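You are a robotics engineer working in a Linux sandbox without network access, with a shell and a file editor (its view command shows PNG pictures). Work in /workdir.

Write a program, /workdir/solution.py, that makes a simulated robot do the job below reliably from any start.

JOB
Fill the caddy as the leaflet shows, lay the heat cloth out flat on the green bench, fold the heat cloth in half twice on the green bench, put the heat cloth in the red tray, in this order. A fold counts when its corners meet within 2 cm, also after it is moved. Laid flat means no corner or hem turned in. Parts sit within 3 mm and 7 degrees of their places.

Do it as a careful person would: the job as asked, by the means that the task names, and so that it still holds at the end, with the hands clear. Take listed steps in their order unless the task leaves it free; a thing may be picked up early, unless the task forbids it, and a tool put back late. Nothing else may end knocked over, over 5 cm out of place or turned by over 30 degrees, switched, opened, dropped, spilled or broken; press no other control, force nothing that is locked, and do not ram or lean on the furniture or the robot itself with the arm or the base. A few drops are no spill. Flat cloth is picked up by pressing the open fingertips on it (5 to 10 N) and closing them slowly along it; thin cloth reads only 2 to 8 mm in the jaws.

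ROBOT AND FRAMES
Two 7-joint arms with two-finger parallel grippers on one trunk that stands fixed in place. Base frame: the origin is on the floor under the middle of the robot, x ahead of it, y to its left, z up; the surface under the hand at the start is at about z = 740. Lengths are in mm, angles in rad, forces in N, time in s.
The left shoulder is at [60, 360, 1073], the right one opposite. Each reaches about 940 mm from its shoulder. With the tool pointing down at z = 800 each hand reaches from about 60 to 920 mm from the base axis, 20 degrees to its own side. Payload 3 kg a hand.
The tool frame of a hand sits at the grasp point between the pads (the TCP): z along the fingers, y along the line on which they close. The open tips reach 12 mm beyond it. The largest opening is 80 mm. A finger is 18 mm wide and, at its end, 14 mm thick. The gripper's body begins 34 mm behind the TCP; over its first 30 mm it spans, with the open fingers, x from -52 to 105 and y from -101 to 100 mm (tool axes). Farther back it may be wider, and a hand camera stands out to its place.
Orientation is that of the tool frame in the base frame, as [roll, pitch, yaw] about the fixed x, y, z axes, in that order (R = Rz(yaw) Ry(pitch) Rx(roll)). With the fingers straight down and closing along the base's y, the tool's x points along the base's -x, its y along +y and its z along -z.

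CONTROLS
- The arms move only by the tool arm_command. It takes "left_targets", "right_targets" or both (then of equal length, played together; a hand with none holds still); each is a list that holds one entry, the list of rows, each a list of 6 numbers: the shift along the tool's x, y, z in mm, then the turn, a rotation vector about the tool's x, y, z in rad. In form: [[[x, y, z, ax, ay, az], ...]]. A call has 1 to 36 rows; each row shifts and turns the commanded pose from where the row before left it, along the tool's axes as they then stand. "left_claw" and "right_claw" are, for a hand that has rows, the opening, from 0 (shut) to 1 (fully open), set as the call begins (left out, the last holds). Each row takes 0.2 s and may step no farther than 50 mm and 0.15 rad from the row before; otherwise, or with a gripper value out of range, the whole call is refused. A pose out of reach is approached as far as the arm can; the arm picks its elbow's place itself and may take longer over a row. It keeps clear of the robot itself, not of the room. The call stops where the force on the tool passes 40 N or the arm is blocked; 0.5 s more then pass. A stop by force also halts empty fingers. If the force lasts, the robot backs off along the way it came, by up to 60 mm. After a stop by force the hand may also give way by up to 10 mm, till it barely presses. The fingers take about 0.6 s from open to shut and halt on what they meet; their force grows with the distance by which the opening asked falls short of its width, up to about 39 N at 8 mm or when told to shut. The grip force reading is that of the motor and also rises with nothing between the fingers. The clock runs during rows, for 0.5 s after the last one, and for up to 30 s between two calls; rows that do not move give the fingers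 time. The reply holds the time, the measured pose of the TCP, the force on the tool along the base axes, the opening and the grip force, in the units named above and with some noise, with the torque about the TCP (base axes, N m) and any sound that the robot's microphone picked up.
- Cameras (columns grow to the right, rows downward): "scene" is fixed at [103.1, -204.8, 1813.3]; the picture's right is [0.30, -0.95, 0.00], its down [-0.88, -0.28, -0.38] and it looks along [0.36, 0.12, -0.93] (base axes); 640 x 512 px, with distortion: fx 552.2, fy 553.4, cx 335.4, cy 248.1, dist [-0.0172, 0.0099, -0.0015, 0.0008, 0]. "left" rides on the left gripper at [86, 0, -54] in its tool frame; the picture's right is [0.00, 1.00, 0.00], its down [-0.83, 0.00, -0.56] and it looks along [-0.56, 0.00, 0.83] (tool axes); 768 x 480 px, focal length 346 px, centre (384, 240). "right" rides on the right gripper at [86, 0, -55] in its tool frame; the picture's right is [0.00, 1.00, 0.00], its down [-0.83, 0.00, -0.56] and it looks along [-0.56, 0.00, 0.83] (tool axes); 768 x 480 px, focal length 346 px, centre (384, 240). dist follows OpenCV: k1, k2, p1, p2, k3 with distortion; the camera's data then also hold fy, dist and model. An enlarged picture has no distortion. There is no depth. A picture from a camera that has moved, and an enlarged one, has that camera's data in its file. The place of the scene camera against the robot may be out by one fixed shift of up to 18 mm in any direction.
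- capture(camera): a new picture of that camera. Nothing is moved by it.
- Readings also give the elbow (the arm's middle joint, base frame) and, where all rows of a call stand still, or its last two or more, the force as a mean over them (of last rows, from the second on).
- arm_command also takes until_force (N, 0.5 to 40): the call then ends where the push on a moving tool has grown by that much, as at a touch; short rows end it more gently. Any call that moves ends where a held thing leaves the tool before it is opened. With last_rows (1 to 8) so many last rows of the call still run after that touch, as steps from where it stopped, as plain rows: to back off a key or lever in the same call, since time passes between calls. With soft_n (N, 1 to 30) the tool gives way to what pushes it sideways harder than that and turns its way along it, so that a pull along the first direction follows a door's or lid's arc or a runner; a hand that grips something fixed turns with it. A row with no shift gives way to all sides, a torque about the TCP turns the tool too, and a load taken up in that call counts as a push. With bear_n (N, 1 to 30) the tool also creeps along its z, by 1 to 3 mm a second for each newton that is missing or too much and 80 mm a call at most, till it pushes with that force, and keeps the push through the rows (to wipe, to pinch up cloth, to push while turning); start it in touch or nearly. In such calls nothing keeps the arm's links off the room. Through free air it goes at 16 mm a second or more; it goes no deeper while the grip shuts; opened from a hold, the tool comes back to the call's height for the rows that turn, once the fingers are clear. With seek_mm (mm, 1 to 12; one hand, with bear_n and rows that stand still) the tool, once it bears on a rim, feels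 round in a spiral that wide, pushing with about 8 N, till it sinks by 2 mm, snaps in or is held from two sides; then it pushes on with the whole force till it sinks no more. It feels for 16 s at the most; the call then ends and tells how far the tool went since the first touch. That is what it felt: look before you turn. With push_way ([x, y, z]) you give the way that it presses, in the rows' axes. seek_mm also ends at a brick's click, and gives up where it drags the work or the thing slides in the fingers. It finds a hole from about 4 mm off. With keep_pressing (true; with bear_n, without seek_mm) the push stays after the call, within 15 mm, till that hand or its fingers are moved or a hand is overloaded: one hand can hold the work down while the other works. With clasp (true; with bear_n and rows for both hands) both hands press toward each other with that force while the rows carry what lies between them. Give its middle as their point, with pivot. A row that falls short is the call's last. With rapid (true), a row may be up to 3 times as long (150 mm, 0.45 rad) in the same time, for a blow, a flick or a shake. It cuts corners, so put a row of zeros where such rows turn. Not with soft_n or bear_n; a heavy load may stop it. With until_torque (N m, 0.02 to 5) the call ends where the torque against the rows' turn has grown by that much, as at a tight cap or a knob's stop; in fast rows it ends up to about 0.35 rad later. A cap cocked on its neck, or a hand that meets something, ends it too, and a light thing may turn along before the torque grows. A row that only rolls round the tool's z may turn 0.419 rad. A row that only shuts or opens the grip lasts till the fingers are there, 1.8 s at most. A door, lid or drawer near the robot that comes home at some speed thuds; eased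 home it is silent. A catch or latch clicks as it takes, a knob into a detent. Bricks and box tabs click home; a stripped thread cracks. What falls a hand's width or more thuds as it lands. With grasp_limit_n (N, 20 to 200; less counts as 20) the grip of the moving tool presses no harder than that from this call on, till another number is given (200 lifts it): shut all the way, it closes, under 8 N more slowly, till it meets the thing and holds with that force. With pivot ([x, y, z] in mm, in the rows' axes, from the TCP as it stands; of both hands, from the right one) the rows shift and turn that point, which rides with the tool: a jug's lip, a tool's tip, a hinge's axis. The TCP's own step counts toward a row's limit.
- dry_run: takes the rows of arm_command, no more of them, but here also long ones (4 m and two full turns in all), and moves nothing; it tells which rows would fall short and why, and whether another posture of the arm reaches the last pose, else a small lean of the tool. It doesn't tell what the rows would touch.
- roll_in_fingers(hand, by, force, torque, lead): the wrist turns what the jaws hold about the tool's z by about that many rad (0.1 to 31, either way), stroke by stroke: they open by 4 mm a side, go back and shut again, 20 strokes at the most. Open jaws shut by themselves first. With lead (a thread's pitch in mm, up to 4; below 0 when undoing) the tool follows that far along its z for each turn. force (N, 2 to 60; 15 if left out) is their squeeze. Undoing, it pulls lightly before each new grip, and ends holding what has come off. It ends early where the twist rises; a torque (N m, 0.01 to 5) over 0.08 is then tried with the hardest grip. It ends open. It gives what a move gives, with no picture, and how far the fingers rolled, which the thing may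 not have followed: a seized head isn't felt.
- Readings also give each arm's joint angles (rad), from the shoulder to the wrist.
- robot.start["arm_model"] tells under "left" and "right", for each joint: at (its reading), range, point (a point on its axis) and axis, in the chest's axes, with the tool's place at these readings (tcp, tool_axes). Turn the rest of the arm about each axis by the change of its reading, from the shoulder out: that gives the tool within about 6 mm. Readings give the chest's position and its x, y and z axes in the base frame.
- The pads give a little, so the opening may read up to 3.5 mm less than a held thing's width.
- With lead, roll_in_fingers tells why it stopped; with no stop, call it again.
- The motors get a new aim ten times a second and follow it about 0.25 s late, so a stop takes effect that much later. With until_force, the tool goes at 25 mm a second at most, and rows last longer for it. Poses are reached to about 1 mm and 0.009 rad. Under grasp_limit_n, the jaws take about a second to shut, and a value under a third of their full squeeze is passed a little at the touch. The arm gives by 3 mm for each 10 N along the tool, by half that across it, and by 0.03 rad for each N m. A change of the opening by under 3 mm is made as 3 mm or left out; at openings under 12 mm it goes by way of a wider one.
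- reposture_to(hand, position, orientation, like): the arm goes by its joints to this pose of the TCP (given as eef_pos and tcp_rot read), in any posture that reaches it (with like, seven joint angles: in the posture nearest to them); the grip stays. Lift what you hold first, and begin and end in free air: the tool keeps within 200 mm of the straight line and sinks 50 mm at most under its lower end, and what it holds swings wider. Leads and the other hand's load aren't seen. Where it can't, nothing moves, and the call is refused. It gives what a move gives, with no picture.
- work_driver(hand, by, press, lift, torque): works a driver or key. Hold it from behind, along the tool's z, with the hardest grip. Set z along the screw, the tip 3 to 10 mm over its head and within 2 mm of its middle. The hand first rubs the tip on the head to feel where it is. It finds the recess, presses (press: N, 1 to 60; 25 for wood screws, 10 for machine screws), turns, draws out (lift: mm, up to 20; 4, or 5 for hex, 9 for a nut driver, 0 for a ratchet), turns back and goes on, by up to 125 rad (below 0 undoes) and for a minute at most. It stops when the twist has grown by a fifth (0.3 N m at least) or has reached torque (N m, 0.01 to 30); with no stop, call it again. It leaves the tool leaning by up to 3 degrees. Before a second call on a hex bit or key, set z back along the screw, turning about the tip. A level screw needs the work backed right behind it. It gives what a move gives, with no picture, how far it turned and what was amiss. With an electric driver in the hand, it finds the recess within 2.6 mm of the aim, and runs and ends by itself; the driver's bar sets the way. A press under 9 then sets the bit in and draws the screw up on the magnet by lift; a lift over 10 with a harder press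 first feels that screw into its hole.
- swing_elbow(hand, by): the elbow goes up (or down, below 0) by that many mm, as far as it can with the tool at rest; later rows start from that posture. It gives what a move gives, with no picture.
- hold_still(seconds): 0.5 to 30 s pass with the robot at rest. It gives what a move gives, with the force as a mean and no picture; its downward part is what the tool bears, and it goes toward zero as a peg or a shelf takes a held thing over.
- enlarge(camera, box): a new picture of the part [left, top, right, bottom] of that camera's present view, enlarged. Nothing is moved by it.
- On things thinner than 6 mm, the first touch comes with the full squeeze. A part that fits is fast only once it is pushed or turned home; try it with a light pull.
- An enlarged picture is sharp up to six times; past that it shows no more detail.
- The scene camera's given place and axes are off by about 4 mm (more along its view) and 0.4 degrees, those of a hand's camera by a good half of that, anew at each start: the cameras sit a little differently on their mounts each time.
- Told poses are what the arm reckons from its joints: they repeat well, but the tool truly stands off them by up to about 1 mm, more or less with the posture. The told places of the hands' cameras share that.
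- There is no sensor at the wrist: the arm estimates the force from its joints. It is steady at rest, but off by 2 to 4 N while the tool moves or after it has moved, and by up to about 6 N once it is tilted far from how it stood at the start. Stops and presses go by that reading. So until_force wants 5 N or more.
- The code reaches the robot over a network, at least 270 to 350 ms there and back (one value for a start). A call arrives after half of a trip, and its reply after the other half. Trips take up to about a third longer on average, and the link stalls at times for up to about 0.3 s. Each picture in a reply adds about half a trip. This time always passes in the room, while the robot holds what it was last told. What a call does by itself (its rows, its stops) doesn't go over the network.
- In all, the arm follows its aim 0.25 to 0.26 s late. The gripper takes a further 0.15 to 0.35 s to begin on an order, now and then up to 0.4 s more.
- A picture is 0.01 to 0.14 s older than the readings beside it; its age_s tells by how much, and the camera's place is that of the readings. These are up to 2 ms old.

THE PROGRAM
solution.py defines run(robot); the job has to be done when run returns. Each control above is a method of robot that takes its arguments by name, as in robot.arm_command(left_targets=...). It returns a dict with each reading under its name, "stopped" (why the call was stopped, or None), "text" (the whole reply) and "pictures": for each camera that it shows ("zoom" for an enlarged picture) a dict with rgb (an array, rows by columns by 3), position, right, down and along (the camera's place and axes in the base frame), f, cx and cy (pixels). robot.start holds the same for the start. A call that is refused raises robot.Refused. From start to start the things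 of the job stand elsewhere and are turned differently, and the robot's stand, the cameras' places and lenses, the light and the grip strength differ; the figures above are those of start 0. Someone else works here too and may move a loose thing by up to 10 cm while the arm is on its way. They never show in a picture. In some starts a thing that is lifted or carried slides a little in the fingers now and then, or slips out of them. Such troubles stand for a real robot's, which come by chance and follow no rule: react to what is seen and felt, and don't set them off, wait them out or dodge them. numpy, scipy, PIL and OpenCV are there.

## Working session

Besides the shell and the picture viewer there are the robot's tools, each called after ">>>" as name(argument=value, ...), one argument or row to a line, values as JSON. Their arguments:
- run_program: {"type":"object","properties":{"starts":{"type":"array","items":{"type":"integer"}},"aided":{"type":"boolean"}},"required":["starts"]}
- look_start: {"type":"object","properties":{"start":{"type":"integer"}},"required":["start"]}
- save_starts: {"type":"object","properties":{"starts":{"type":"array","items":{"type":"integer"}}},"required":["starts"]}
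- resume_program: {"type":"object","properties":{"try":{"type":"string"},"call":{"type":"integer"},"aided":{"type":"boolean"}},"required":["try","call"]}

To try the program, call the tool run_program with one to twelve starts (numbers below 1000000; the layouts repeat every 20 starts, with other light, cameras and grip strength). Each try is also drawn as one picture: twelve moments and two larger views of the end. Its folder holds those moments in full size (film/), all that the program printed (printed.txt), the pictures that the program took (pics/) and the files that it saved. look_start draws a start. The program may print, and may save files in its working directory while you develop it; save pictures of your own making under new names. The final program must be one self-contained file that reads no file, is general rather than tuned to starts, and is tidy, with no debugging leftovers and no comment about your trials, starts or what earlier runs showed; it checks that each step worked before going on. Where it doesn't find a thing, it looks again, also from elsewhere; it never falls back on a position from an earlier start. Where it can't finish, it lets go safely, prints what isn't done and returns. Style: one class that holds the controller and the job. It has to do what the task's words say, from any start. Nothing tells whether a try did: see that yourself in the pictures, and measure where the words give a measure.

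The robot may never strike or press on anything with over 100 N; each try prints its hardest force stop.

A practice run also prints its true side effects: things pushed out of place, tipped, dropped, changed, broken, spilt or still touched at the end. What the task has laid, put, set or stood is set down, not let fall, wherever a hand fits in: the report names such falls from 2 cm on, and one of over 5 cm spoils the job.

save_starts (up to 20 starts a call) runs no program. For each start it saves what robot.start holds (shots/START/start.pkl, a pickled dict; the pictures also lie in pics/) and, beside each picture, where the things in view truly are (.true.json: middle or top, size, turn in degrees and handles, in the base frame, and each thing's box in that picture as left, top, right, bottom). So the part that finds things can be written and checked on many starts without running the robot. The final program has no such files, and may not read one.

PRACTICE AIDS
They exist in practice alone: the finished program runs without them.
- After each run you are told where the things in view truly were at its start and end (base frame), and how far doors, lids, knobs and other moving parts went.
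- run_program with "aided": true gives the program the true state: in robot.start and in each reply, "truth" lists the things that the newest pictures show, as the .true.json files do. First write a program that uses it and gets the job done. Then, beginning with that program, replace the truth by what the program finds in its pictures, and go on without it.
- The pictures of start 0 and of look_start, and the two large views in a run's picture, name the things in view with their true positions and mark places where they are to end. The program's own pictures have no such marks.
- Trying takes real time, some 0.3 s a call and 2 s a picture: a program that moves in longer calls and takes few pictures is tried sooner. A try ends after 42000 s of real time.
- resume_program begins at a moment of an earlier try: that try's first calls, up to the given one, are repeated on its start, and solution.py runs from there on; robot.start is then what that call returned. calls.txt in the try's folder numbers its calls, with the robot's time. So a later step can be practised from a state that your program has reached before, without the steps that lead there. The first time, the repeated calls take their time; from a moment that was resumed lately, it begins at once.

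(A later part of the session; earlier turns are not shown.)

```bash
cd /workdir && cat src/35_cloth_plans.py
```

```text
# ---------------------------------------------------------------- planning for the cloth
# A pinch has a place, an opening, and the direction along which it raises a ridge of cloth.

FINGERTIP = np.array([0.0, 0.0, 12.0])
OUTWARD = {'left': -90.0, 'right': 90.0}  # yaws at which the hands face each other, cameras outward
HANG = 1120.0   # height from which the cloth hangs free
INSET = 15.0    # how far from a side of the cloth the fingers take it


def tip_pinch(cloth, tip, toward):
    """The pinch for a tip of the outline. A flat or blunt one is taken by its hem, others from both sides."""
    side = 1 if tip.hems[0] @ unit(toward - tip.place) > tip.hems[1] @ unit(toward - tip.place) else -1
    hem = tip.hems[side < 0]
    inward = across(hem) * side
    flat = max(tip.height, height_near(cloth, tip.place + hem * INSET + inward * 41, 9)) < 6
    if flat and 70 < tip.angle < 115 and tip.bend < 4:
        kind = np.random.choice(list('AC')); over, roll = dict(A=(-2, 2), B=(-2, 3.2), C=(5, 0), D=(10, 0))[kind]
        return Record(place=tip.place + hem * INSET + inward * (18 + over), along=bearing(hem), opening=36, roll=roll * side, kind=kind)
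    if tip.angle > 118:
        along = across(tip.inward) * np.sign(across(tip.inward) @ (toward - tip.place))
        return Record(place=tip.place + tip.inward * 18, along=bearing(along), opening=44,
                      roll=3.0 * np.sign(across(along) @ tip.inward), kind='blunt')
    middle = tip.place + tip.inward * np.interp(tip.angle, (45, 118), (26, 16))
    offsets = np.arange(-34.0, 35)
    covered = offsets[value_at(cloth, cloth.mask, middle + across(tip.inward) * offsets[:, None]) > 0.5]
    low, high = covered.min(initial=0), covered.max(initial=0)
    return Record(place=middle + across(tip.inward) * (low + high) / 2, along=bearing(tip.inward),
                  opening=np.clip(high - low + 18, 36, 76), roll=0.0, kind='straddle')


def hand_points(pose):
    """Points on the bulky parts of a hand."""
    body = [(x, y, -z) for x in (-27, 27) for y in range(-100, 101, 25) for z in (35, 100)]
    rest = [(x, 0, -z) for x in (-52, 106) for z in (48, 100)] + [(*point, -180) for point in ring(58, 12)[0]]
    return pose[:3] + orientation(pose).apply(body + rest)


def bench_poses(hand, place, yaw, roll, opening, points):
    """The poses with the fingertips on the bench that are in reach and clear, best first, with their costs."""
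    poses = np.array([
        pose_with(FINGERTIP, at(place, BENCH + np.abs(np.sin(np.radians([pitch, roll]))) @ (9, opening / 2 + 12)),
                  tool_pose(place, 0, yaw, pitch, roll)) for pitch in (0, -8, 8, -16, 16, -24, 24, 32)])
    poses = poses[np.maximum(strain(hand, poses), strain(hand, raised(poses, 900))) < 0]
    rooms = clearance(poses, opening, points[norm(points[:, :2] - place) < 300], closing=True) if len(poses) else []
    return sorted(((pose, 0.25 * abs(pose[4]) + 0.7 * max(15 - room, 0))
                   for pose, room in zip(poses, rooms) if room > 5), key=lambda each: each[1])


def bench_pose(*arguments):
    """The best of these poses, or None, with its cost."""
    return next(iter(bench_poses(*arguments)), (None, np.inf))


def air_pose(hand, place, height, yaw):
    """A pose in the air, leaning no more than the arm's reach needs."""
    leans = sorted(product(range(-40, 41, 10), repeat=2), key=lambda lean: np.hypot(*lean))
    poses = np.array([tool_pose(place, height, yaw, *lean) for lean in leans])
    return poses[np.maximum(strain(hand, poses), 0).argmin()]


def facing(station):
    """The poses of hands that face each other at a station: (x, y, height, direction, distance)."""
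    x, y, height, angle, span = station
    return {hand: air_pose(hand, (x, y) - heading(angle + yaw) * span / 2, height, angle + yaw)
            for hand, yaw in OUTWARD.items()}


def pinch_plans(pinches, points):
    """Ways to make one or two pinches, best first: the pose of each hand, its pinch, and a cost."""
    plans = []
    for hands in (['left', 'right'], ['right', 'left']):
        held = dict(zip(hands, pinches))
        options = []
        for hand, pinch in held.items():
            other = held.get(OTHER[hand])
            line = bearing(other.place - pinch.place) if other else pinch.along
            natural = OUTWARD[hand] + wrap(line - OUTWARD[hand]) + wrap(pinch.along - line)
            options.append([
                [(pose, cost + 0.08 * abs(turn) * bool(other) + 4 * (wrap(line - OUTWARD[hand] + 20) / 90) ** 2)
                 for pose, cost in bench_poses(hand, pinch.place, natural + turn, pinch.roll * (-1 if turn else 1),
                                               pinch.opening, points)] for turn in (0, -180, 180)])
        for leans in product(*options):
            for choice in sorted(product(*leans), key=lambda choice: sum(cost for _, cost in choice)):
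                poses, costs = zip(*choice)
                if len(poses) == 1 or clearance(poses[0], 80, hand_points(poses[1]))[0] > 20:
                    plans.append(Record(poses=dict(zip(hands, poses)), pinches=held, cost=sum(costs)))
                    break
    return sorted(plans, key=lambda plan: plan.cost)


def pair_worth(cloth, first, second):
    """How likely two tips are to be the two ends of one hem."""
    span = second.place - first.place
    one_sided = abs(np.sign((cloth.cells[cloth.mask] - first.place) @ across(span)).mean())
    return (first.likeness + second.likeness + 0.5 * one_sided
            + np.interp(norm(span), (140, 290, 340, 360), (0, 0.6, 0.6, -0.4)))


def spreading_plans(cloth, tips, points):
    """Ways to take the cloth by two tips, or else by one, best first."""
    pairs = sorted(((pair_worth(cloth, *pair), pair) for pair in combinations(tips, 2)
                    if norm(pair[0].place - pair[1].place) > 140), key=lambda each: -each[0])
    plans = []
    for worth, (first, second) in pairs[:8]:
        for plan in pinch_plans([tip_pinch(cloth, first, second.place), tip_pinch(cloth, second, first.place)], points)[:3]:
            plan.cost -= 50 * worth
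            plans.append(plan)
    for tip in tips:
        for plan in pinch_plans([tip_pinch(cloth, tip, cloth.centre)], points)[:2]:
            plan.cost -= 50 * tip.likeness
            plans.append(plan)
    return sorted(plans, key=lambda plan: plan.cost)


def stroke_plans(cloth, flaw, points):
    """Ways to stroke outward over a flaw, best first; if it can, the other hand pins the cloth meanwhile."""
    start, end = flaw.place - flaw.way * (flaw.depth + 26), flaw.place + flaw.way * (flaw.depth + 14)
    inside = cloth.cells[grown(cloth.mask, -20)]
    plans = []
    for distance in (170, 220, None):
        spots = [end] + ([inside[norm(inside - start + flaw.way * distance).argmin()]] if distance else [])
        tips = [Record(place=spot, along=bearing(flaw.way * side), opening=0, roll=0.0, kind='stroke')
                for spot, side in zip(spots, (-1, 1))]
        for plan in pinch_plans(tips, points)[:3]:
            plan.hand, *others = plan.poses
            plan.stroke = np.r_[end - start, 0, 0, 0, 0]
            plan.poses[plan.hand] = plan.poses[plan.hand] - plan.stroke + (0, 0, 4.4, 0, 0, 0)
            plan.cost += 0 if distance else 100
            if all(clearance(plan.poses[plan.hand], 0, hand_points(plan.poses[other]))[0] > 20 for other in others):
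                plans.append(plan)
    return sorted(plans, key=lambda plan: plan.cost)


def fold_plans(cloth, layers, points):
    """Ways to pinch both ends of the line along which the cloth is to be folded, best first.

    The half that ends below takes the longer way round the bend at the fingers, so it gets more length.
    """
    corners = fit_quadrangle(cloth.outline)
    middles = (corners + np.roll(corners, -1, 0)) / 2
    inset, opening, lead = {1: (INSET, 40, 2.0), 2: (20, 56, 8.0)}[layers]
    plans = []
    for ends in (middles[::2], middles[1::2]):
        if layers == 1 or norm(ends[1] - ends[0]) < 0.75 * CLOTH:
            plans += pinch_plans([Record(place=end + unit(other - end) * inset, along=bearing(other - end),
                                         opening=opening, roll=0.0, kind=f'F{layers}')
                                  for end, other in (ends, ends[::-1])], points)
    for plan in plans:
        ahead = unit(across(plan.poses['right'] - plan.poses['left']))
        plan.poses = {hand: pose - np.r_[ahead * lead, 0, 0, 0, 0] for hand, pose in plan.poses.items()}
    return sorted(plans, key=lambda plan: plan.cost)


def resting_places(room_at, width, wish):
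    """Poses at which a cloth of half length and that width can be laid, those near a wished one first."""
    centres = grid((310, -330), (800, 200), 20).reshape(-1, 2)
    area = np.vstack([ring(1.0, 40, square=True)[0], (0, 0)]) * (CLOTH / 4 + 20, width / 2) - (20, 0)
    found = []
    for angle in wish[2] + np.arange(-30, 31, 15):
        room = room_at(centres[:, None] + turned(area, angle)).min(1)
        costs = (0.1 * norm(centres - wish[:2]) + 0.3 * abs(angle - wish[2])
                 + np.interp(room, (-200, 15, 35, 70), (700, 40, 8, 0)))
        found += [(cost, np.append(centre, angle)) for cost, centre in zip(costs, centres)]
    return [pose for _, pose in sorted(found, key=lambda each: each[0])[:150]]


def work_square(room_at, points):
    """The pose at which the spread cloth has most room while both hands reach its corners, and that room."""
    centres = grid((330, -330), (800, 200), 10).reshape(-1, 2)
    area = np.vstack([ring(1.0, 56, square=True)[0], grid((-1, -1), (1.1, 1.1), 0.4).reshape(-1, 2)]) * CLOTH / 2
    spots = {hand: np.array([(-1, y), (1, y)]) * (CLOTH / 2 - INSET) for hand, y in (('left', 1), ('right', -1))}
    found = []
    for angle in range(-30, 31, 5):
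        room = room_at(centres[:, None] + turned(area, angle)).min(1)
        cost = 0.2 * abs(angle) + np.interp(room, (-200, 15, 35, 70), (700, 25, 5, 0))
        for hand, corners in spots.items():
            level = norm(centres[:, None] + turned(corners, angle) - SHOULDERS[hand][:2])
            cost += 0.15 * np.maximum(level.max(1) - 680, 0) + 0.15 * np.maximum(350 - level.min(1), 0)
        found += [(cost[index], np.append(centres[index], angle), room[index]) for index in np.argsort(cost)[:40]]

    def full_cost(candidate):
        cost, pose, _ = candidate
        return cost + sum(min(bench_pose(hand, place, OUTWARD[hand] + pose[2], 0, 40, points)[1], 40)
                          for hand, corners in spots.items() for place in placed(corners, pose))

    return min(sorted(found, key=lambda candidate: candidate[0])[:200], key=full_cost)[1:]
```

```bash
cd /workdir && cat src/40_control.py
```

```text
class Unfinished(Exception):
    """A step of the job could not be done."""


class Job:
    """The controller of both arms, and the job that it does with them."""

    def __init__(self, robot):
        self.robot = robot
        self.readings = robot.hold_still(seconds=0.5)
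        self.cameras = {hand: self.camera_on(hand) for hand in SHOULDERS}
        self.bench = self.leaflet = self.tray = self.caddy = self.covered = None
        self.loose = []    # parts that stand on the bench
        self.seated = []   # parts that stand in the caddy

    # ------------------------------------------------------------ moving

    def pose(self, hand):
        """The tool's pose, with its yaw counted on through the turns that the wrist has made."""
        turn = Rotation.from_euler('xyz', self.readings[hand + '_tcp_rot']) * DOWN.inv()
        pose = np.r_[self.readings[hand + '_eef_pos'], turn.as_euler('ZYX', degrees=True)]
        twist = np.degrees(self.readings[hand + '_joint angles'][6]) * (1 if hand == 'left' else -1)
        rough = bearing(wrist_offset(hand, pose)) + twist
        pose[3] = rough + wrap(pose[3] - rough)
        return pose

    def width(self, hand):
        return self.readings[hand + '_gripper_width']

    def force(self, hand):
        return np.array(self.readings[hand + '_wrist_force'])

    def steps(self, paths, step):
        """The hands' common way through their paths, as poses by row and hand. All end together."""
        ways = [np.vstack([self.pose(hand), path]) for hand, path in paths.items()]
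        corners = np.stack([np.pad(way, ((max(map(len, ways)) - len(way), 0), (0, 0)), 'edge') for way in ways], 1)
        poses = [corners[0]]
        for start, end in zip(corners, corners[1:]):
            turn = (orientation(start).inv() * orientation(start + (end - start) / 100)).magnitude() * 100
            count = max(norm(end[:, :3] - start[:, :3]).max() / step, turn.max() / 0.14, 0.5)
            poses.extend(np.linspace(start, end, int(np.ceil(count)) + 1)[1:])
        return np.array(poses)

    def move(self, paths, step=48.0, opening=None, rest=0, **options):
        """Lead each hand through its pose or list of poses. False if stopped or left short."""
        poses = self.steps(paths, step)
        poses = np.concatenate([poses] + [poses[-1:]] * rest)
        for first in range(0, len(poses) - 1, 36):
            command = dict(options)
            for index, hand in enumerate(paths):
                command[hand + '_targets'] = [rows_between(poses[first:first + 37, index])]
                if opening is not None:
                    command[hand + '_claw'] = (opening[hand] if isinstance(opening, dict) else opening) / 80
            self.readings = self.robot.arm_command(**command)
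            goals = poses[first:first + 37][-1]
            missed = max(norm(self.pose(hand)[:3] - goal[:3]) for hand, goal in zip(paths, goals))
            if self.readings['stopped'] or missed > 12:
                return False
        return True

    def grip(self, hands, opening, rows=1, **options):
        """Set the opening of hands that stand still, or with None keep it."""
        for hand in hands:
            options[hand + '_targets'] = [[[0.0] * 6] * rows]
            if opening is not None:
                options[hand + '_claw'] = opening / 80
        self.readings = self.robot.arm_command(**options)

    def can_follow(self, paths):
        """Whether the arms can go along these paths from where they are."""
        poses = self.steps(paths, 48.0)
        poses = poses[np.unique(np.linspace(0, len(poses) - 1, 37).astype(int))]
        rows = {hand + '_targets': [rows_between(poses[:, index])] for index, hand in enumerate(paths)}
        try:
            return 'every row is in reach' in self.robot.dry_run(**rows)['text']
        except self.robot.Refused:
            return False

    def way(self, hand, start, goal, height):
        """Poses that lead up to a height at least, across within reach, and down to a goal."""
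        def slow_climb(pose, top):  # among the things on the bench the rows are short
            return [raised(pose, level) for level in np.arange(pose[2] + 22, min(top - 10, 930), 22)]

        ends = raised([start, goal], 0)
        ends[:, 2] = np.maximum([start[2], goal[2]], height)
        count = 2 + int(max(norm(ends[1, :3] - ends[0, :3]) / 44, np.abs(ends[1, 3:] - ends[0, 3:]).sum() / 7.8))
        level = within_reach(hand, np.linspace(*ends, count))
        if self.leaflet is not None and height < LEAFLET_TOP + 40:
            if clearance(level, 60, leaflet_points(self.leaflet)).min() < 15:
                return self.way(hand, start, goal, height + 30)
        return np.vstack(slow_climb(start, ends[0, 2]) + [level] + slow_climb(goal, ends[1, 2])[::-1] + [goal])

    def travel(self, hand, goal, height, opening=None):
        """Go to a pose over the top of things, and come to rest there."""
        return self.move({hand: self.way(hand, self.pose(hand), goal, height)}, opening=opening, rest=1)

    def reach(self, hand, goal, height, opening=None):
        """Travel with an empty hand; where the arm jams, give it its usual posture and try again."""
        if not self.travel(hand, goal, height, opening):
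            self.reset_posture(hand)
            if not self.travel(hand, goal, height, opening):
                raise Unfinished(f'the {hand} hand cannot get to {np.round(goal[:3])}')

    def reset_posture(self, hand):
        self.move({hand: within_reach(hand, raised([self.pose(hand)], max(self.pose(hand)[2], 1090)))})
        home = tool_pose(SHOULDERS[hand] + (400, 0, 0), 1120)
        with suppress(self.robot.Refused):
            self.readings = self.robot.reposture_to(
                hand=hand, position=home[:3].tolist(), orientation=orientation(home).as_euler('xyz').tolist(),
                like=[0.1, 0.0, 0.1, 2.2, 0.0, 1.0, 0.2])

    # ------------------------------------------------------------ looking

    def tool(self, hand):
        return self.pose(hand)[:3], orientation(self.pose(hand))

    def camera_on(self, hand):
        """How a hand's camera sits on its tool."""
        view = make_view(self.robot.capture(camera=hand)['pictures'][hand], self.tool(hand), self.width(hand))
        tcp, turn = self.tool(hand)
        return Record(offset=turn.inv().apply(view.position - tcp), axes=turn.inv().as_matrix() @ view.axes,
                      focal=view.focal, centre=view.centre, size=np.array(view.rgb.shape[1::-1]),
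                      error=np.zeros(6), cast=None)

    def look(self, hand, target=None, half=0.0):
        """A view of a hand's camera: all of it, or enlarged to a half width around a target."""
        camera, (tcp, turn) = self.cameras[hand], self.tool(hand)
        if target is None:
            picture = self.robot.capture(camera=hand)['pictures'][hand]
        else:
            local = (turn.inv().apply(target - tcp) - camera.offset) @ camera.axes
            size = np.minimum(camera.size * half * camera.focal / local[2] / camera.size[1], camera.size / 2)
            middle = np.clip(camera.centre + camera.focal * local[:2] / local[2], size, camera.size - size)
            frame = np.r_[middle - size, middle + size].round().astype(int).tolist()
            picture = self.robot.enlarge(camera=hand, box=frame)['pictures']['zoom']
        view = make_view(picture, (tcp, turn), self.width(hand))
        view.cast = camera.cast
        mount(view, camera.error)
        return view

    def look_from(self, place, height, pitch=34.0, yaw=0.0, target=None, half=0.0, hand='left'):
        """A view with a hand's camera at a place; a pitch of 34 makes it look straight down."""
        self.park(OTHER[hand])
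        pose = pose_with(self.cameras[hand].offset, at(place, height), tool_pose(place, 0, yaw, pitch))
        self.reach(hand, within_reach(hand, pose[None])[0], min(pose[2], 1060), opening=80)
        return self.look(hand, target, half)

    def park(self, hand):
        if norm(self.pose(hand)[:3] - PARKED[hand][:3]) > 20:
            self.reach(hand, PARKED[hand], 1000, opening=80)

    def things(self, but=None):
        """Points on each thing that rises high above the bench."""
        return ([caddy_points(self.caddy), leaflet_points(self.leaflet)]
                + [part_points(part.name, part.pose) for part in self.loose if part is not but]
                + [part_points(part.name, self.hole_pose(part.hole), HOLE_FLOOR) for part in self.seated])

    def obstacles(self, but=None):
        return np.vstack(self.things(but) + [tray_points(self.tray)])
```

```bash
cd /workdir && cat src/30_cloth_vision.py && cat src/20_hand.py
```

```text
# ---------------------------------------------------------------- seeing the cloth

CLOTH = 330.0
CLOTH_TOP = BENCH + 1.5


def height_map(views, cells):
    """The height of the surface over each cell, from where the grain of the views agrees best."""
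    def smooth(image, width):
        return cv2.GaussianBlur(image, (0, 0), width)

    grains = []
    for view in views:
        grey = np.log(view.rgb.mean(-1) + 10)
        grain = smooth(grey, 0.8) - smooth(grey, 3.0)
        grains.append(np.dstack([grain / np.sqrt(smooth(grain ** 2, 3.0) + 1e-5), view.free]))
    levels = np.r_[np.arange(-3, 15, 1.0), np.arange(15, 70, 2.0)]
    agreement = []
    for level in levels:
        seen = [sample(view, grain, at(cells, BENCH + level)) for view, grain in zip(views, grains)]
        pairs = [(one[..., 1] * other[..., 1], one[..., 0] * other[..., 0]) for one, other in combinations(seen, 2)]
        agreement.append(smooth(sum(free * match for free, match in pairs), 3.0)
                         / np.maximum(smooth(sum(free for free, _ in pairs), 3.0), 0.5))
    return np.float32(levels[np.argmax(agreement, 0)]), np.max(agreement, 0)


def mounting_shift(views, cells):
    """How far a camera is out sideways, from two views that it took at one place, half a turn apart."""
    points, step = at(cells, CLOTH_TOP), cells[1, 0, 0] - cells[0, 0, 0]
    first, second = (cv2.GaussianBlur(blend([view], 'cloth', points)[0], (0, 0), 2) for view in views)
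    free = grown(blend(views, 'cloth', points)[1] > 1.99, -12)
    with suppress(cv2.error):
        warp = cv2.findTransformECC(first, second, np.eye(2, 3, dtype=np.float32), cv2.MOTION_TRANSLATION,
                                    (3, 50, 1e-5), np.uint8(free), 5)[1]
        return np.clip(warp[::-1, 2] * step @ views[0].axes[:2, :2] / 2, -9, 9)
    return np.zeros(2)


def outline_of(mask, cells, spacing=2.0):
    """The border of a mask as evenly spaced points, counterclockwise."""
    border = max(cv2.findContours(np.uint8(mask), cv2.RETR_EXTERNAL, cv2.CHAIN_APPROX_NONE)[0], key=len)[:, 0]
    points = cells[border[:, 1], border[:, 0]]
    points = sum(np.roll(points, shift, 0) * weight for shift, weight in ((-1, 0.25), (0, 0.5), (1, 0.25)))
    if cv2.contourArea(np.float32(points), oriented=True) < 0:
        points = points[::-1]
    lengths = np.r_[0, np.cumsum(norm(np.diff(points, axis=0)))]
    return np.column_stack([np.interp(np.arange(0, lengths[-1], spacing), lengths, axis) for axis in points.T])


def find_cloth(views, cells, allowed):
    """The cloth as the views show it: its mask, heights, outline and share of its full area. Or None."""
    step = cells[1, 0, 0] - cells[0, 0, 0]
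    colour, _ = blend(views, 'cloth', at(cells, CLOTH_TOP))
    mask = largest(opened(binary_fill_holes((colour > 0.6) & allowed), 2 / step))
    if mask.sum() * step ** 2 < 0.05 * CLOTH ** 2:
        return None
    heights = cv2.medianBlur(height_map(views, cells)[0], 5)
    return Record(cells=cells, mask=mask, heights=heights, outline=outline_of(mask, cells),
                  centre=cells[mask].mean(0), share=mask.sum() * step ** 2 / CLOTH ** 2)


def value_at(cloth, values, points):
    """The values of a map of the cloth's cells at points."""
    indices = (points - cloth.cells[0, 0]) / (cloth.cells[1, 0, 0] - cloth.cells[0, 0, 0])
    return map_coordinates(np.float32(values), np.moveaxis(indices, -1, 0), order=1)


def height_near(cloth, place, radius, percentile=70):
    near = cloth.mask & (norm(cloth.cells - place) < radius)
    return float(np.percentile(cloth.heights[near], percentile)) if near.any() else 0.0


def meeting(first, second):
    """Where two lines meet, each given by a point and a direction."""
    normal = across(second[1])
    slope = first[1] @ normal
    return first[0] + first[1] * ((second[0] - first[0]) @ normal) / (slope if abs(slope) > 1e-6 else 1e-6)


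def find_tips(cloth):
    """The tips of the cloth's outline, each with its two hems and how much it looks like a true corner."""
    outline = cloth.outline
    back, ahead = (np.roll(outline, shift, 0) - outline for shift in (11, -11))
    angles = (bearing(back.T) - bearing(ahead.T)) % 360
    tips = []
    for index in np.flatnonzero((angles == minimum_filter1d(angles, 21, mode='wrap')) & (angles < 150)):
        arms = [outline[(index + way * np.arange(4, 19)) % len(outline)] for way in (1, -1)]
        lines = [(arm.mean(0), unit(arm[-5:].mean(0) - arm[:5].mean(0))) for arm in arms]
        bend = max(np.ptp((arm - point) @ across(way)) for arm, (point, way) in zip(arms, lines))
        blunt = norm(meeting(*lines) - outline[index])
        inward = heading(bearing(ahead[index]) + angles[index] / 2)
        height = height_near(cloth, outline[index] + inward * 14, 14)
        likeness = (np.interp(angles[index], (30, 75, 103, 125, 150), (0.7, 1, 1, 0.4, 0.2))
                    * np.interp(height, (4, 10, 25), (1, 0.6, 0.35)) * np.interp(bend, (2, 8), (1, 0.6))
                    * np.interp(blunt, (3, 9), (1, 0.6)))
        tips.append(Record(place=meeting(*lines) if blunt < 4 else outline[index], hems=[way for _, way in lines],
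                           inward=inward, angle=angles[index], height=height, bend=bend, blunt=blunt,
                           likeness=likeness))
    return tips


def fit_quadrangle(outline):
    """The corners, counterclockwise, of the four-sided shape that an outline follows."""
    corners = cv2.boxPoints(cv2.minAreaRect(np.float32(outline))).astype(float)
    if cv2.contourArea(np.float32(corners), oriented=True) < 0:
        corners = corners[::-1]
    for reach in (25, 8, 4):
        lines = []
        for start, end in zip(corners, np.roll(corners, -1, 0)):
            way, length = unit(end - start), norm(end - start)
            along, inside = (outline - start) @ way, (outline - start) @ across(way)
            near = (along > 20) & (along < length - 20) & (np.abs(inside) < reach)
            slope, offset = np.polyfit(along[near], inside[near], 1) if near.sum() > 20 else (0, 0)
            lines.append((start + across(way) * offset, unit(way + across(way) * slope)))
        corners = np.array([meeting(lines[index - 1], lines[index]) for index in range(4)])
    return corners


def find_flaws(cloth):
    """Where the cloth falls short of a full square or stands up, likeliest first.

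    Each flaw has its place on the outline, the way out from there, and how far the cloth is missing.
    Of two opposite hems, the one that is turned in is the thicker.
    """
    outline, tree = cloth.outline, KDTree(cloth.outline)
    corners = fit_quadrangle(outline)
    sides = np.roll(corners, -1, 0) - corners
    lacks = np.maximum(CLOTH + 3 - norm(sides), 0)
    shares = np.linspace(0.15, 0.85, 15)[:, None]
    flaws = []
    for index, (corner, side) in enumerate(zip(corners, sides)):
        hem = corner + side * shares - across(unit(side)) * np.interp(shares, (0, 1), lacks[[index - 1, index - 3]])
        for points, limit in ((corner[None], 8), (hem, 13)):
            depths, nearest = tree.query(points)
            raised_by = [height_near(cloth, place, 14) - 9 for place in outline[nearest]]
            depths = np.maximum(depths * (value_at(cloth, cloth.mask, points) < 0.5), raised_by)
            if depths.max() > limit:
                weights = np.cumsum(depths ** 3)
                middle = np.searchsorted(weights, weights[-1] / 2)
                place = outline[nearest[middle]]
                way = unit(points[middle] - place + 10 * unit(points.mean(0) - corners.mean(0)))
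                flaws.append(Record(place=place, way=way, depth=depths[middle],
                                    height=height_near(cloth, place - way * 8, 20)))
    flaws = [flaw for flaw in flaws if flaw.height > 4.5 or not any(
        flaw.way @ other.way < -0.95 and other.height >= flaw.height + 2 for other in flaws)]
    return sorted(flaws, key=lambda flaw: -flaw.depth * min(flaw.height + 1, 8))


# ---------------------------------------------------------------- the hand and its ways
# A tool pose is (x, y, z, yaw, pitch, roll). With all angles zero the fingers point down, close
# along y, and the camera is on the robot's side. Pitch leans the wrist away from the camera.

DOWN = Rotation.from_euler('y', 180, degrees=True)
SHOULDERS = {'left': np.array([60.0, 360.0, 1073.0]), 'right': np.array([60.0, -360.0, 1073.0])}
OTHER = {'left': 'right', 'right': 'left'}
WRIST_REACH = (292.0, 768.0)
PARKED = {'left': np.array([400.0, 330, 1080, -40, 0, 0]), 'right': np.array([400.0, -480, 1080, 20, 0, 0])}
LEAFLET_TOP = BENCH + 265
CARRY = HOLE_FLOOR + TUBE.height + 28  # height at which the foot of a part clears all others


def orientation(poses):
    return Rotation.from_euler('ZYX', np.asarray(poses, float)[..., 3:], degrees=True) * DOWN


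def tool_pose(place, height, yaw=0.0, pitch=0.0, roll=0.0):
    return np.array([place[0], place[1], height, yaw, pitch, roll], float)


def raised(poses, height):
    poses = np.array(poses, float)
    poses[..., 2] = height
    return poses


def pose_with(point, place, pose):
    """The pose, shifted so that a point of the tool's frame comes to a place."""
    return np.r_[place - orientation(pose).apply(point), pose[3:]]


def rows_between(poses):
    """The rows of a command that leads through the poses."""
    turns = orientation(poses)
    back = turns[:-1].inv()
    return np.hstack([back.apply(np.diff(poses[:, :3], axis=0)), (back * turns[1:]).as_rotvec()]).tolist()


def wrist_offset(hand, poses):
    """From the shoulder to the wrist."""
    return poses[..., :3] - 210 * orientation(poses).apply(UP) - SHOULDERS[hand]


def strain(hand, poses):
    """How far poses go beyond the arm's easy range, in mm of reach or degrees of twist."""
    offset = wrist_offset(hand, poses)
    twist = (poses[..., 3] - bearing(offset.T)) * (1 if hand == 'left' else -1)
    return np.max([WRIST_REACH[0] - norm(offset), norm(offset) - WRIST_REACH[1], -200 - twist, twist - 110], 0)


def within_reach(hand, poses):
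    """The poses, shifted toward or away from the shoulder as far as the arm needs it."""
    offset = wrist_offset(hand, poses)
    low, high = (np.sqrt(np.maximum(limit ** 2 - offset[:, 2] ** 2, 0)) for limit in WRIST_REACH)
    level = norm(offset[:, :2])
    poses = poses.copy()
    poses[:, :2] += unit(offset[:, :2]) * (np.clip(level, low, high) - level)[:, None]
    return poses


def clearance(poses, opening, points, closing=False):
    """For each pose, how near the hand comes to any of the points; negative where it covers one."""
    half, inner = opening / 2, -1e3 if closing else opening / 2
    boxes = np.array([  # spans along the tool's x, sideways from its middle, and behind the TCP
        (-9, 9, inner, half + 14, -12, 6), (-9, 9, inner, half + 17, 6, 12), (-9, 9, inner, half + 21, 12, 17),
        (-10, 10, inner, half + 26, 17, 35), (-21, 21, -1e3, 101, 34, 100), (-27, 27, -1e3, 101, 55, 100),
        (-52, 0, -1e3, 17, 44, 100), (0, 80, -1e3, 17, 69, 100), (75, 106, -1e3, 16, 49, 100),
        (-58, 58, -1e3, 58, 100, 280)], np.float32)
    poses = np.atleast_2d(poses)
    nearest = np.full(len(poses), 60.0)
    for index, (pose, axes) in enumerate(zip(poses, orientation(poses).as_matrix())):
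        local = ((points - pose[:3]) @ axes * (1, 1, -1)).astype(np.float32)
        local[:, 1] = np.abs(local[:, 1])
        local = local[(np.abs(local[:, :2]).max(1) < 150) & (local[:, 2] > -50), None]
        if len(local):
            outside = np.maximum(boxes[:, ::2] - local, local - boxes[:, 1::2])
            nearest[index] = (norm(np.maximum(outside, 0)) + np.minimum(outside.max(-1), 0)).min()
    return nearest


def part_points(name, pose, foot=BENCH):
    """Points on the surface of an upright part."""
    part = PARTS[name]
    rim = placed(ring(part.radius, 16, part.square)[0], pose)
    top = part.height if name in TUBE_COLOURS else part.band[1]
    layers = [at(rim, foot + height) for height in np.arange(top, 20, -9)]
    return np.vstack(layers + [at([pose] * 3, foot + np.linspace(top, part.height, 3))])


def caddy_points(pose):
    return at(placed(grid((-85, -55), (86, 56), 10).reshape(-1, 2), pose), CADDY_TOP)


def leaflet_points(pose):
    points = grid((0, -216), (193, 217), 12).reshape(-1, 2)
    heights = np.interp(points[:, 0], (0, 136, 160, 193), (BENCH + 15, LEAFLET_TOP, LEAFLET_TOP, BENCH + 15))
    return at(placed(points, pose), heights)


def tray_points(pose):
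    return at(placed(ring(115, 80, square=True)[0], pose), BENCH + 30)


def grip_options(name, pose, height, pitch, shift, opening, points):
    """The tool poses within reach that hold a standing part, with the room that each leaves."""
    yaws = pose[2] + np.arange(-450, 451, 90 if PARTS[name].square else 5)
    poses = np.column_stack([at(pose[:2] + heading(yaws) * shift, height), yaws, 0 * yaws + pitch, 0 * yaws])
    strains = np.maximum(strain('left', poses), strain('left', poses + (0, 0, 70, 0, 0, 0)))
    poses, strains = poses[strains < 0], strains[strains < 0]
    room = clearance(poses, opening, points[norm(points[:, :2] - pose[:2]) < 230]) if len(poses) else strains
    return poses, room, 0.02 * np.maximum(strains + 30, 0)


def plan_transfers(name, start, goal, floor, points):
    """Ways to take a part from one pose to another, best first.

    The hand keeps its lean, so that the part stays upright. A deep grip holds best; where neighbours
    leave no room for it, it is higher or off centre, or ends a little above the floor of the hole.
    """
    part = PARTS[name]
    shifts, drops = ((0, -4, 4), (0, 6, 12, 16) if floor > BENCH else (0,)) if part.square else ((0,), (0,))
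    plans = []
    for grip, pitch, shift, drop in product(part.grips, range(-30, 31, 10), shifts, drops):
        base = 0.15 * (grip - part.grips[0]) + max(0.04 * pitch, -0.08 * pitch) + 0.2 * abs(shift) + 0.13 * drop
        if len(plans) >= 8 and base > sorted(plan.cost for plan in plans)[7]:
            continue
        picks, pick_room, pick_cost = grip_options(name, start, BENCH + grip, pitch, shift,
                                                   2 * part.radius + 14, points)
        places, room, cost = grip_options(name, goal, floor + drop + grip, pitch, shift, 2 * part.radius + 3, points)
        pick_cost = pick_cost + 0.06 * np.maximum(12 - pick_room, 0) ** 2 + 1e3 * (pick_room < 2)
        cost = cost + 0.25 * np.maximum(3 - room, 0) ** 2 + 1e3 * (room < -4)
        costs = base + pick_cost[:, None] + cost + 0.003 * np.abs(picks[:, 3:4] - places[:, 3])
        if costs.size and costs.min() < 1e3:
            pick, place = np.unravel_index(costs.argmin(), costs.shape)
            plans.append(Record(pick=picks[pick], place=places[place], shift=shift, drop=drop, cost=costs.min(),
                                room=(pick_room[pick], room[place]), carry=CARRY + grip))
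    return sorted(plans, key=lambda plan: plan.cost)[:8]


def plan_rightings(name, pose, points):
    """Ways to grip a part that lies, best first, each with the pitch at which the hand sets it down.

    A hand that leans far enough can stand the part up. Otherwise it only takes it to a better place.
    """
    part = PARTS[name]
    middle, plans = part.band[1] / 2, []
    for turn, pitch, share in product(range(-540, 541, 180), (-27, -14, 0, 15, 30, 48), (0.45, 0.6, 0.75)):
        place = placed((2 * middle * share - middle, 0), pose)
        pick = tool_pose(place, BENCH + 17 - 2 * (pitch == 0), pose[2] + turn, pitch)
        upright = pitch == (-27 if turn % 360 else 48)
        room = clearance(pick, 2 * part.radius + 16, points)[0] if strain('left', pick) < 0 else -1
        if room > 2:
            foot = at(placed((-middle, 0), pose), BENCH + part.radius) if upright else at(place, BENCH)
            plans.append(Record(pick=pick, foot=foot, upright=upright,
                                pitch=pitch + upright * (90 if turn % 360 else -90),
                                cost=abs(share - 0.6) * 10 - min(room, 12) - 8 * upright))
    return sorted(plans, key=lambda plan: plan.cost)[:8]
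```

```bash
cd /workdir && cat dev/hooks.py dev/run_tent.py dev/run_lab.py dev/run_all.py dev/run_resume.py; cat dev/X.sh dev/L.sh dev/S.py dev/params.txt
```

```text
# ---- dev hooks (not in the final file)
import os, pickle, time, traceback
np.set_printoptions(precision=2, suppress=True, linewidth=200)
def _note(self, *a):
    with open('log.txt', 'a') as f: f.write(f"[{self.readings['t']:.0f}] " + ' '.join(str(np.round(x, 2) if isinstance(x, (float, np.floating)) else x) for x in a).replace('array', '').replace('np.float64', '') + '\n')
Job.note = _note
def _trace(name, show=lambda s, r, a: ''):
    f = getattr(Job, name)
    def g(self, *a, **k):
        r = f(self, *a, **k); t = show(self, r, a)
        if t is not None: self.note(name, t)
        return r
    setattr(Job, name, g)
def _odd(s, r, a):
    extra = [l for l in s.readings['text'].split('\n') if not l.startswith(('t:', 'left_', 'right_', 'stops so far', 'chest', 'left joints', 'right joints'))]
    if r is False and 'as much as was asked' not in str(extra): return (extra, [(h, s.pose(h).round(), np.atleast_2d(a[0][h])[-1].round()) for h in a[0]])
_trace('move', _odd)
_trace('can_follow', lambda s, r, a: None if r else 'no')
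_trace('reset_posture')
_look = Job.look
def _keep(self, hand, *a, **k):
    v = _look(self, hand, *a, **k); self.nv = getattr(self, 'nv', 0) + 1
    os.makedirs('views', exist_ok=True)
    pickle.dump(dict(png=cv2.imencode('.png', v.rgb.astype(np.uint8))[1], hand=hand, told=v.told, focal=v.focal, centre=v.centre, cast=v.cast, err=self.cameras[hand].error,
                     pose=self.pose(hand), poses={h: self.pose(h) for h in SHOULDERS}, width=self.width(hand), t=self.readings['t'], truth=getattr(self.robot, 'last_truth', None),
                     known={k: getattr(self, k, None) for k in ('caddy', 'leaflet', 'bench', 'tray')}), open(f'views/{self.nv:03d}.pkl', 'wb'))
    return v
Job.look = _keep
class Spy:
    def __init__(s, robot): s.r = robot; s.last_truth = None; s.Refused = robot.Refused; s.start = robot.start
    def __getattr__(s, n):
        f = getattr(s.r, n)
        def g(**k):
            r = f(**k)
            if n in ('capture', 'enlarge') and r.get('truth') is not None: s.last_truth = r['truth']
            return r
        return g
def ortho(cloth):
    pts = at(cloth.cells, BENCH + np.where(cloth.mask, cv2.GaussianBlur(cloth.heights, (0, 0), 2), 1.5))
    v = cloth.views[-1]; im = sample(v, v.rgb, pts); free = sample(v, v.free, pts) > 0.99
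    for v in cloth.views[:-1]:
        im[~free] = sample(v, v.rgb, pts)[~free]; free |= sample(v, v.free, pts) > 0.99
    im = im * 170 / np.percentile(im[cloth.mask].max(-1), 80)
    return np.ascontiguousarray(np.clip(im, 0, 255).astype(np.uint8)[::-1, ::-1])
def _show(self, cloth, plan, tag=''):
    os.makedirs('steps', exist_ok=True); self.ns = getattr(self, 'ns', 0) + 1
    im = ortho(cloth); n = im.shape[0]
    px = lambda p: tuple(int(round(n - 1 - a)) for a in ((np.asarray(p)[:2] - cloth.cells[0, 0]) / 1.25)[::-1])
    truth = [t for t in (getattr(self.robot, 'last_truth', None) or []) if 'own_corners' in t]
    pickle.dump(dict(cloth={k: v for k, v in vars(cloth).items() if k not in ('views', 'cells')}, origin=cloth.cells[0, 0], shape=cloth.cells.shape, im=cv2.imencode('.jpg', im, [1, 95])[1], truth=truth and truth[0],
                     plan=plan, view=self.nv, t=self.readings['t'], known={k: getattr(self, k, None) for k in ('caddy', 'leaflet', 'bench', 'tray', 'square')}), open(f'steps/{self.ns:02d}.pkl', 'wb'))
    for t in truth:
        for i, c in enumerate(t['own_corners']): cv2.circle(im, px(c), 3, (0, 255, 255), -1); cv2.putText(im, str(i), px(np.array(c[:2]) + (4, -4)), 0, 0.6, (0, 255, 255), 2)
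    for hand, p in (plan.pinches.items() if plan else []):
        d = across(heading(p.along)) * p.opening / 2
        cv2.line(im, px(p.place - d), px(p.place + d), (255, 0, 255) if hand == 'left' else (255, 255, 0), 2)
    if hasattr(plan, 'stroke'):
        cv2.arrowedLine(im, px(plan.poses[plan.hand]), px(plan.poses[plan.hand] + plan.stroke), (255, 0, 255) if plan.hand == 'left' else (255, 255, 0), 2)
        for h, p in plan.pinches.items(): cv2.circle(im, px(p.place), 6, (255, 0, 255) if h == 'left' else (255, 255, 0), 1)
    cv2.putText(im, f"{self.ns} t{self.readings['t']:.0f} {cloth.share:.2f} {tag}", (4, 20), 0, 0.7, (255, 255, 255), 2)
    cv2.imwrite(f'steps/{self.ns:02d}.png', im[..., ::-1])
    self.note('STEP', self.ns, truth and np.round(truth[0]['own_corners']).tolist(), plan and {h: (p.round(), round(plan.pinches[h].opening)) for h, p in plan.poses.items()})
Job.show = _show
def save_state(job): pickle.dump({k: v for k, v in vars(job).items() if k not in ('robot', 'readings')}, open('state.pkl', 'wb'))
def restore(robot, src):
    job = Job(Spy(robot)); n = os.getcwd().split('start')[-1]
    vars(job).update(pickle.load(open(f'/workdir/runs/{src}_start{n}/state.pkl', 'rb'))); job.nv = job.ns = 0
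    return job
def guarded(job, f):
    try: f(job)
    except Unfinished as e: job.note('UNFINISHED', e)
    except Exception: job.note(traceback.format_exc()); print('CRASH')
    job.note('end')
def corners_now(job):
    job.robot.capture(camera='left')
    t = [t for t in job.robot.last_truth if 'own_corners' in t]
    return np.array(t[0]['own_corners']) if t else None
_trace('grip', lambda s, r, a: (s.readings['stopped'], [(h, s.pose(h)[:3], s.force(h), s.width(h)) for h in a[0]]) if s.readings['stopped'] else None)
def _truth(self):
    t = [t for t in (self.robot.capture(camera='scene').get('truth') or []) if 'own_corners' in t] if self.robot.start.get('truth') else []
    if not t: return None
    c = np.array(t[0]['own_corners']); d = sorted(round(float(norm(a - b))) for a, b in combinations(c, 2))
    return c.astype(int).tolist(), d, t[0]['lies_open']
Job.truth = _truth
exec(open('/workdir/dev/tslip.py').read().split('ims=[]')[0].split('\n',1)[1].split("if __name__")[0])
def C4(job):
    t = [t for t in job.robot.capture(camera='scene')['truth'] if 'own_corners' in t]
    return np.array(t[0]['own_corners'])
def mid_plans(cloth, layers, points, P, crease):
    corners = fit_quadrangle(cloth.outline)
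    middles = (corners + np.roll(corners, -1, 0)) / 2
    plans = []
    for ends in (middles[::2], middles[1::2]):
        if layers == 1 or norm(ends[1] - ends[0]) < 0.75 * CLOTH:
            pinches = []
            for end, other in (ends, ends[::-1]):
                kind = 'one' if layers == 1 else 'spine' if (end - other) @ heading(crease) > 0 else 'open'
                inset, w, pitch = P[kind]
                pinches.append(Record(place=end + unit(other - end) * inset, along=bearing(other - end), opening=w, roll=0.0, kind=kind, pitch=pitch))
            plans += pinch_plans(pinches, points)
    for plan in plans:
        ahead = unit(across(plan.poses['right'] - plan.poses['left']))
        for h, p in plan.pinches.items():
            if p.pitch is not None:
                plan.poses[h] = pose_with(FINGERTIP, at(p.place, BENCH + 7 * abs(np.sin(np.radians(p.pitch)))), tool_pose(p.place, 0, plan.poses[h][3], p.pitch))
        plan.poses = {hand: pose - np.r_[ahead * P['lead'][layers - 1], 0, 0, 0, 0] for hand, pose in plan.poses.items()}
    return sorted(plans, key=lambda plan: plan.cost)
def close(job, hand): return job.look(hand, at(job.pose(hand), BENCH + 10), 75)
def mfold(job, cloth, layers, P, wish, crease=0):
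    H = list(SHOULDERS)
    plan = job.approach(mid_plans(cloth, layers, job.obstacles(), P, crease))
    job.show(cloth, plan, f'FOLD {layers}')
    c0 = C4(job); middle, angle, span = job.line(); K = {p.kind: h for h, p in plan.pinches.items()}
    def state(tag):
        job.note(tag, [(plan.pinches[h].kind, job.pose(h)[2].round(1), job.width(h), job.readings[h + '_finger_force']) for h in H], turned((C4(job) - c0)[:, :2], -angle).round().astype(int).tolist(), job.nv + 1)
        [close(job, h) for h in H] if layers == 2 else 0
    job.note('from', turned(c0[:, :2] - middle, -angle).round().tolist())
    def pinch(G, F, travel, rise):
        job.touch({h: plan.poses[h] + (0, 0, 0.5 * layers, 0, 0, 0) for h in G}, dict.fromkeys(G, 4 * layers))
        job.grip(G, None, rows=3, bear_n=F)
        z0 = {h: job.pose(h) for h in G}
        job.grip(G, plan.pinches[G[0]].opening - travel, rows=2, bear_n=F)
        job.move({h: z0[h] + (0, 0, rise, 0, 0, 0) for h in G}, step=4, rest=2)
        job.grip(G, 0, rows=2)
    if layers == 1 or not P.get('seq'):
        F = P['F'][layers - 1]; pinch(H, F, 23, 3 + 0.3 * F); state('shut')
    else:
        S, O = K['spine'], K['open']
        job.move({S: plan.poses[S] + (0, 0, 25, 0, 0, 0), O: plan.poses[O] + (0, 0, 60, 0, 0, 0)}, step=20)
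        pinch([S], 7, 23, 5)
        job.move({S: job.pose(S) + (0, 0, P['seq'], 0, 0, 0)}, step=6, opening=0, rest=2)
        state('guide arched')
        job.move({O: plan.poses[O] + (0, 0, P['z'], 0, 0, 0)}, step=6, rest=2); state('down arched')
        for w in P['ws']: job.grip([O], w, rows=2)
        state('shut')
    job.move({h: raised(job.pose(h), plan.poses[h][2] + 20) for h in H}, step=6, opening=0, rest=3); state('lifted')
    up = 20; end = P['end'][layers - 1]
    for place in resting_places(job.free_room, CLOTH / layers, np.array(wish)):
        stations = [(*middle, 196 - up, angle)] + [(*placed((65 - run, 0), place), rise - up, place[2]) for run, rise in ((220, 196), (220, 171), (10 + 1.23 * end, end + 4), (0, end))]
        paths = job.carried(stations)
        if all(strain(hand, path).max() < 0 and clearance(path[2:], 40, job.obstacles()).min() > 8 for hand, path in paths.items()) and job.can_follow(paths): break
    else: raise Unfinished('no place')
    job.note('to', place)
    def rel(tag):
        c = C4(job); m, a, _ = job.line()
        job.note(tag, [job.width(h) for h in H], np.c_[turned(c[:, :2] - m, -a), c[:, 2] - 741].astype(int).tolist(), sorted(round(float(norm(a - b))) for a, b in combinations(c, 2))[:2 if layers == 1 else 6])
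    for part, step, rest in ((slice(0, 1), 22, 0), (slice(1, 3), 30, 4), (slice(3, 5), 35, 0)):
        job.move({hand: path[part] for hand, path in paths.items()}, step=step, rest=rest)
        if rest: rel('hanging')
    rel('laid')
    job.note('at', [job.pose(h)[2].round(1) for h in H], 'shut', job.nv + 1); [close(job, h) for h in H]
    job.grip(H, 30, rows=2)
    if P.get('iron'):
        ahead = heading(place[2]); z = P['iron'][layers - 1]
        job.move({h: [raised(job.pose(h), plan.poses[h][2] + z) + np.r_[ahead * r, 0, 0, 0, 0] for r in (8, P['iron'][2])] for h in H}, step=4, rest=2); rel('ironed')
    job.move({h: job.pose(h) + (0, 0, 15, 0, 0, 0) for h in H}, step=5, rest=2)
    job.note('off shut', job.nv + 1); [close(job, h) for h in H]
    job.rise(H); rel('FOLDED')
    middle, angle, span = job.line()
    job.move({h: job.pose(h) + np.r_[unit(job.pose(h)[:2] - middle) * 60, 0, (OUTWARD[h] - job.pose(h)[3]) * 0.4, 0, 0] for h in H})
    for h in H: job.park(h)
    return place
def exp(job):
    lines = open('/workdir/dev/params.txt').read().strip().split('\n')
    P = eval(lines[0]); open('/workdir/dev/params.txt', 'w').write('\n'.join(lines[1:] or lines))
    job.note(P)
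    job.align_camera('left', job.square[:2])
    cloth = job.see_cloth(job.square[:2])
    place = mfold(job, cloth, 1, P, (480, -60, 45))
    cloth = job.see_cloth(place[:2])
    place = mfold(job, cloth, 2, P, (480, -80, -30), place[2])
    cloth = job.see_cloth(place[:2]); job.show(cloth, None, 'END')
def run(robot):
    guarded(restore(robot, '043'), exp)
def C4(job):
    t = [t for t in job.robot.capture(camera='scene')['truth'] if 'own_corners' in t]
    return np.array(t[0]['own_corners'])[:, :2]
def close(job, hand): return job.look(hand, at(job.pose(hand), BENCH + 10), 75)
def exp(job):
    lines = open('/workdir/dev/params.txt').read().strip().split('\n')
    P0 = eval(lines[0]); open('/workdir/dev/params.txt', 'w').write('\n'.join(lines[1:] or lines))
    job.note(P0); H = list(SHOULDERS)
    P = P0; c = C4(job)
    a, b = (c[0] + c[3]) / 2, (c[1] + c[2]) / 2; u = unit(b - a); v = across(u); mid = (a + b) / 2 + u * P['off']
    places = dict(right=mid + v * P['inset'], left=mid + v * 146)
    poses = {h: tool_pose(places[h], BENCH + 13, bearing(u) + y) for h, y in (('left', -90), ('right', 90))}
    job.move({h: job.way(h, job.pose(h), raised(poses[h], 800), 960) for h in H}, opening=42, rest=1)
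    def state(tag):
        job.note(tag, [(job.pose(h)[2].round(1), job.width(h), job.readings[h + '_finger_force']) for h in H], ((C4(job) - c) @ u)[[0, 1, 3, 2]].round().astype(int).tolist(), job.nv + 1)
        close(job, 'right')
    def pinch(h, pose, to, F=7, show=False):
        job.touch({h: pose}, {h: 8})
        job.grip([h], None, rows=3, bear_n=F); z0 = job.pose(h)
        job.grip([h], to, rows=2, bear_n=F); stopped = job.readings['stopped']
        if show: state('arched')
        job.move({h: z0 + (0, 0, 2 + 0.3 * F * (not stopped), 0, 0, 0)}, step=4, rest=2)
        job.grip([h], 0, rows=2)
    pinch('left', poses['left'], 17)
    for step in P['steps']:
        if step[0] == 'z': job.move({h: raised(poses[h], 752 + z) + np.r_[v * (step[3] if h == 'right' and len(step) > 3 else 0), 0, 0, 0, 0] for h, z in zip(H, step[1:3])}, step=6, rest=2)
        elif step[0] == 'w': job.grip(['right'], step[1], rows=2)
        elif step[0] == 'p': pinch('right', poses['right'] + np.r_[v * step[1], 0, 0, 0, 0], *step[2:], show=True)
        else: state('lifted')
    middle, angle, span = job.line(); dz = (job.pose('right') - job.pose('left'))[2]
    job.move({h: raised(job.pose(h), 752 + 70) for h in H}, step=8, opening=0, rest=2); state('lifted')
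    up = 70; end = P['end']; place = np.array([530., -90, -30])
    stations = [(*middle, 196 - up, angle)] + [(*placed((65 - run, 0), place), rise - up, place[2]) for run, rise in ((220, 196), (220, 171), (10 + 1.23 * end, end + 4), (0, end))]
    paths = job.carried(stations)
    def rel(tag):
        c = np.array([t for t in job.robot.capture(camera='scene')['truth'] if 'own_corners' in t][0]['own_corners']); m, a, _ = job.line()
        job.note(tag, [job.width(h) for h in H], np.c_[turned(c[:, :2] - m, -a), c[:, 2] - 741][[0, 3, 2, 1]].astype(int).tolist(), max(round(float(norm(a - b))) for a, b in combinations(c, 2)))
    for part, step, rest in ((slice(0, 1), 22, 0), (slice(1, 3), 30, 4), (slice(3, 5), 35, 0)):
        job.move({hand: path[part] for hand, path in paths.items()}, step=step, rest=rest)
        if rest: rel('hanging')
    rel('laid')
    job.grip(H, 30, rows=2)
    job.move({h: [raised(job.pose(h), 752 + P['iron'][0]) + np.r_[heading(place[2]) * r, 0, 0, 0, 0] for r in (8, P['iron'][1])] for h in H}, step=4, rest=2)
    job.move({h: job.pose(h) + (0, 0, 25, 0, 0, 0) for h in H}, step=5, rest=2); rel('FOLDED'); state('lifted')
def run(robot):
    guarded(restore(robot, '043'), exp)
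def body(job):
    job.fill_caddy(); save_state(job); job.note('CADDY DONE')
    job.tidy_cloth(); job.note('ALL DONE')
def run(robot): guarded(Job(Spy(robot)), body)
def run(robot): guarded(restore(robot, '035'), lambda job: job.tidy_cloth())
#!/bin/bash
# X.sh RUN : compact log + steps + all close-ups
cd /workdir; r=$(ls -d runs/$1* | tail -1); grep -v "cloth (\|STEP\|\] to \|end$\|aligned\|\] at \|\] off " $r/log.txt | cut -c1-200
ns=$(grep "arched\|shut\|lifted" $r/log.txt | grep -v "'one'" | awk '{print $NF}')
l=$(for n in $ns; do echo -n "$n,"; done); m=$(for n in $ns; do echo -n "$((n+1)),"; done)
C=4 python dev/S.py "$1*" 330; cp v/m.png v/a.png; C=$(echo $ns | wc -w) W=260 python dev/Z.py $1:$l${m%,}
python - <<P
import cv2,numpy as np
a=cv2.imread('v/a.png');b=cv2.imread('v/m.png');w=max(a.shape[1],b.shape[1]);p=lambda i:np.pad(i,((0,0),(0,w-i.shape[1]),(0,0)));cv2.imwrite('v/m.png',np.vstack([p(a),p(b)]))
P
#!/bin/bash
# L.sh RUN... : lab logs + close-ups, one row a run
cd /workdir; a=""; for r in "$@"; do d=$(ls -d runs/$r* | tail -1); grep -v "end$\|\] grip\|\] move" $d/log.txt | cut -d' ' -f2- | cut -c1-200 | tr -d "'"; a="$a $r:$(grep 'arched\|lifted' $d/log.txt | awk '{print $NF}' | paste -sd,)"; done
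C=${C:-6} W=260 python dev/Z.py $a
import sys,glob,cv2,numpy as np,os
# S.py RUNGLOB [W] : one row of step pictures per run
runs=sorted(glob.glob('/workdir/runs/'+sys.argv[1]),key=lambda r:(r.split('/')[-1][:3],int(r.split('start')[-1]))); W=int(sys.argv[2]) if len(sys.argv)>2 else 240
sl=eval('slice(%s)'%sys.argv[3]) if len(sys.argv)>3 else slice(None)
rows=[]
C=int(os.environ.get('C',0))
for r in runs:
    ims=[cv2.resize(cv2.imread(f),(W,W),interpolation=cv2.INTER_AREA) for f in sorted(glob.glob(r+'/steps/*.png'))[sl]]
    if ims: cv2.putText(ims[0],r.split('start')[-1],(4,W-6),0,0.7,(0,255,255),2); rows.append(ims)
if C: flat=sum(rows,[]); rows=[flat[i:i+C] for i in range(0,len(flat),C)]
M=np.zeros((W*len(rows),W*max(map(len,rows)),3),np.uint8)
for i,ims in enumerate(rows): M[i*W:(i+1)*W,:W*len(ims)]=np.hstack(ims)
cv2.imwrite('/workdir/v/m.png',M)
dict(off=0, inset=14, steps=[('w',56),('z',52,45),'s',('z',52,14,10),('w',20),'s',('w',0),'s'], end=9, iron=(7,50))
```

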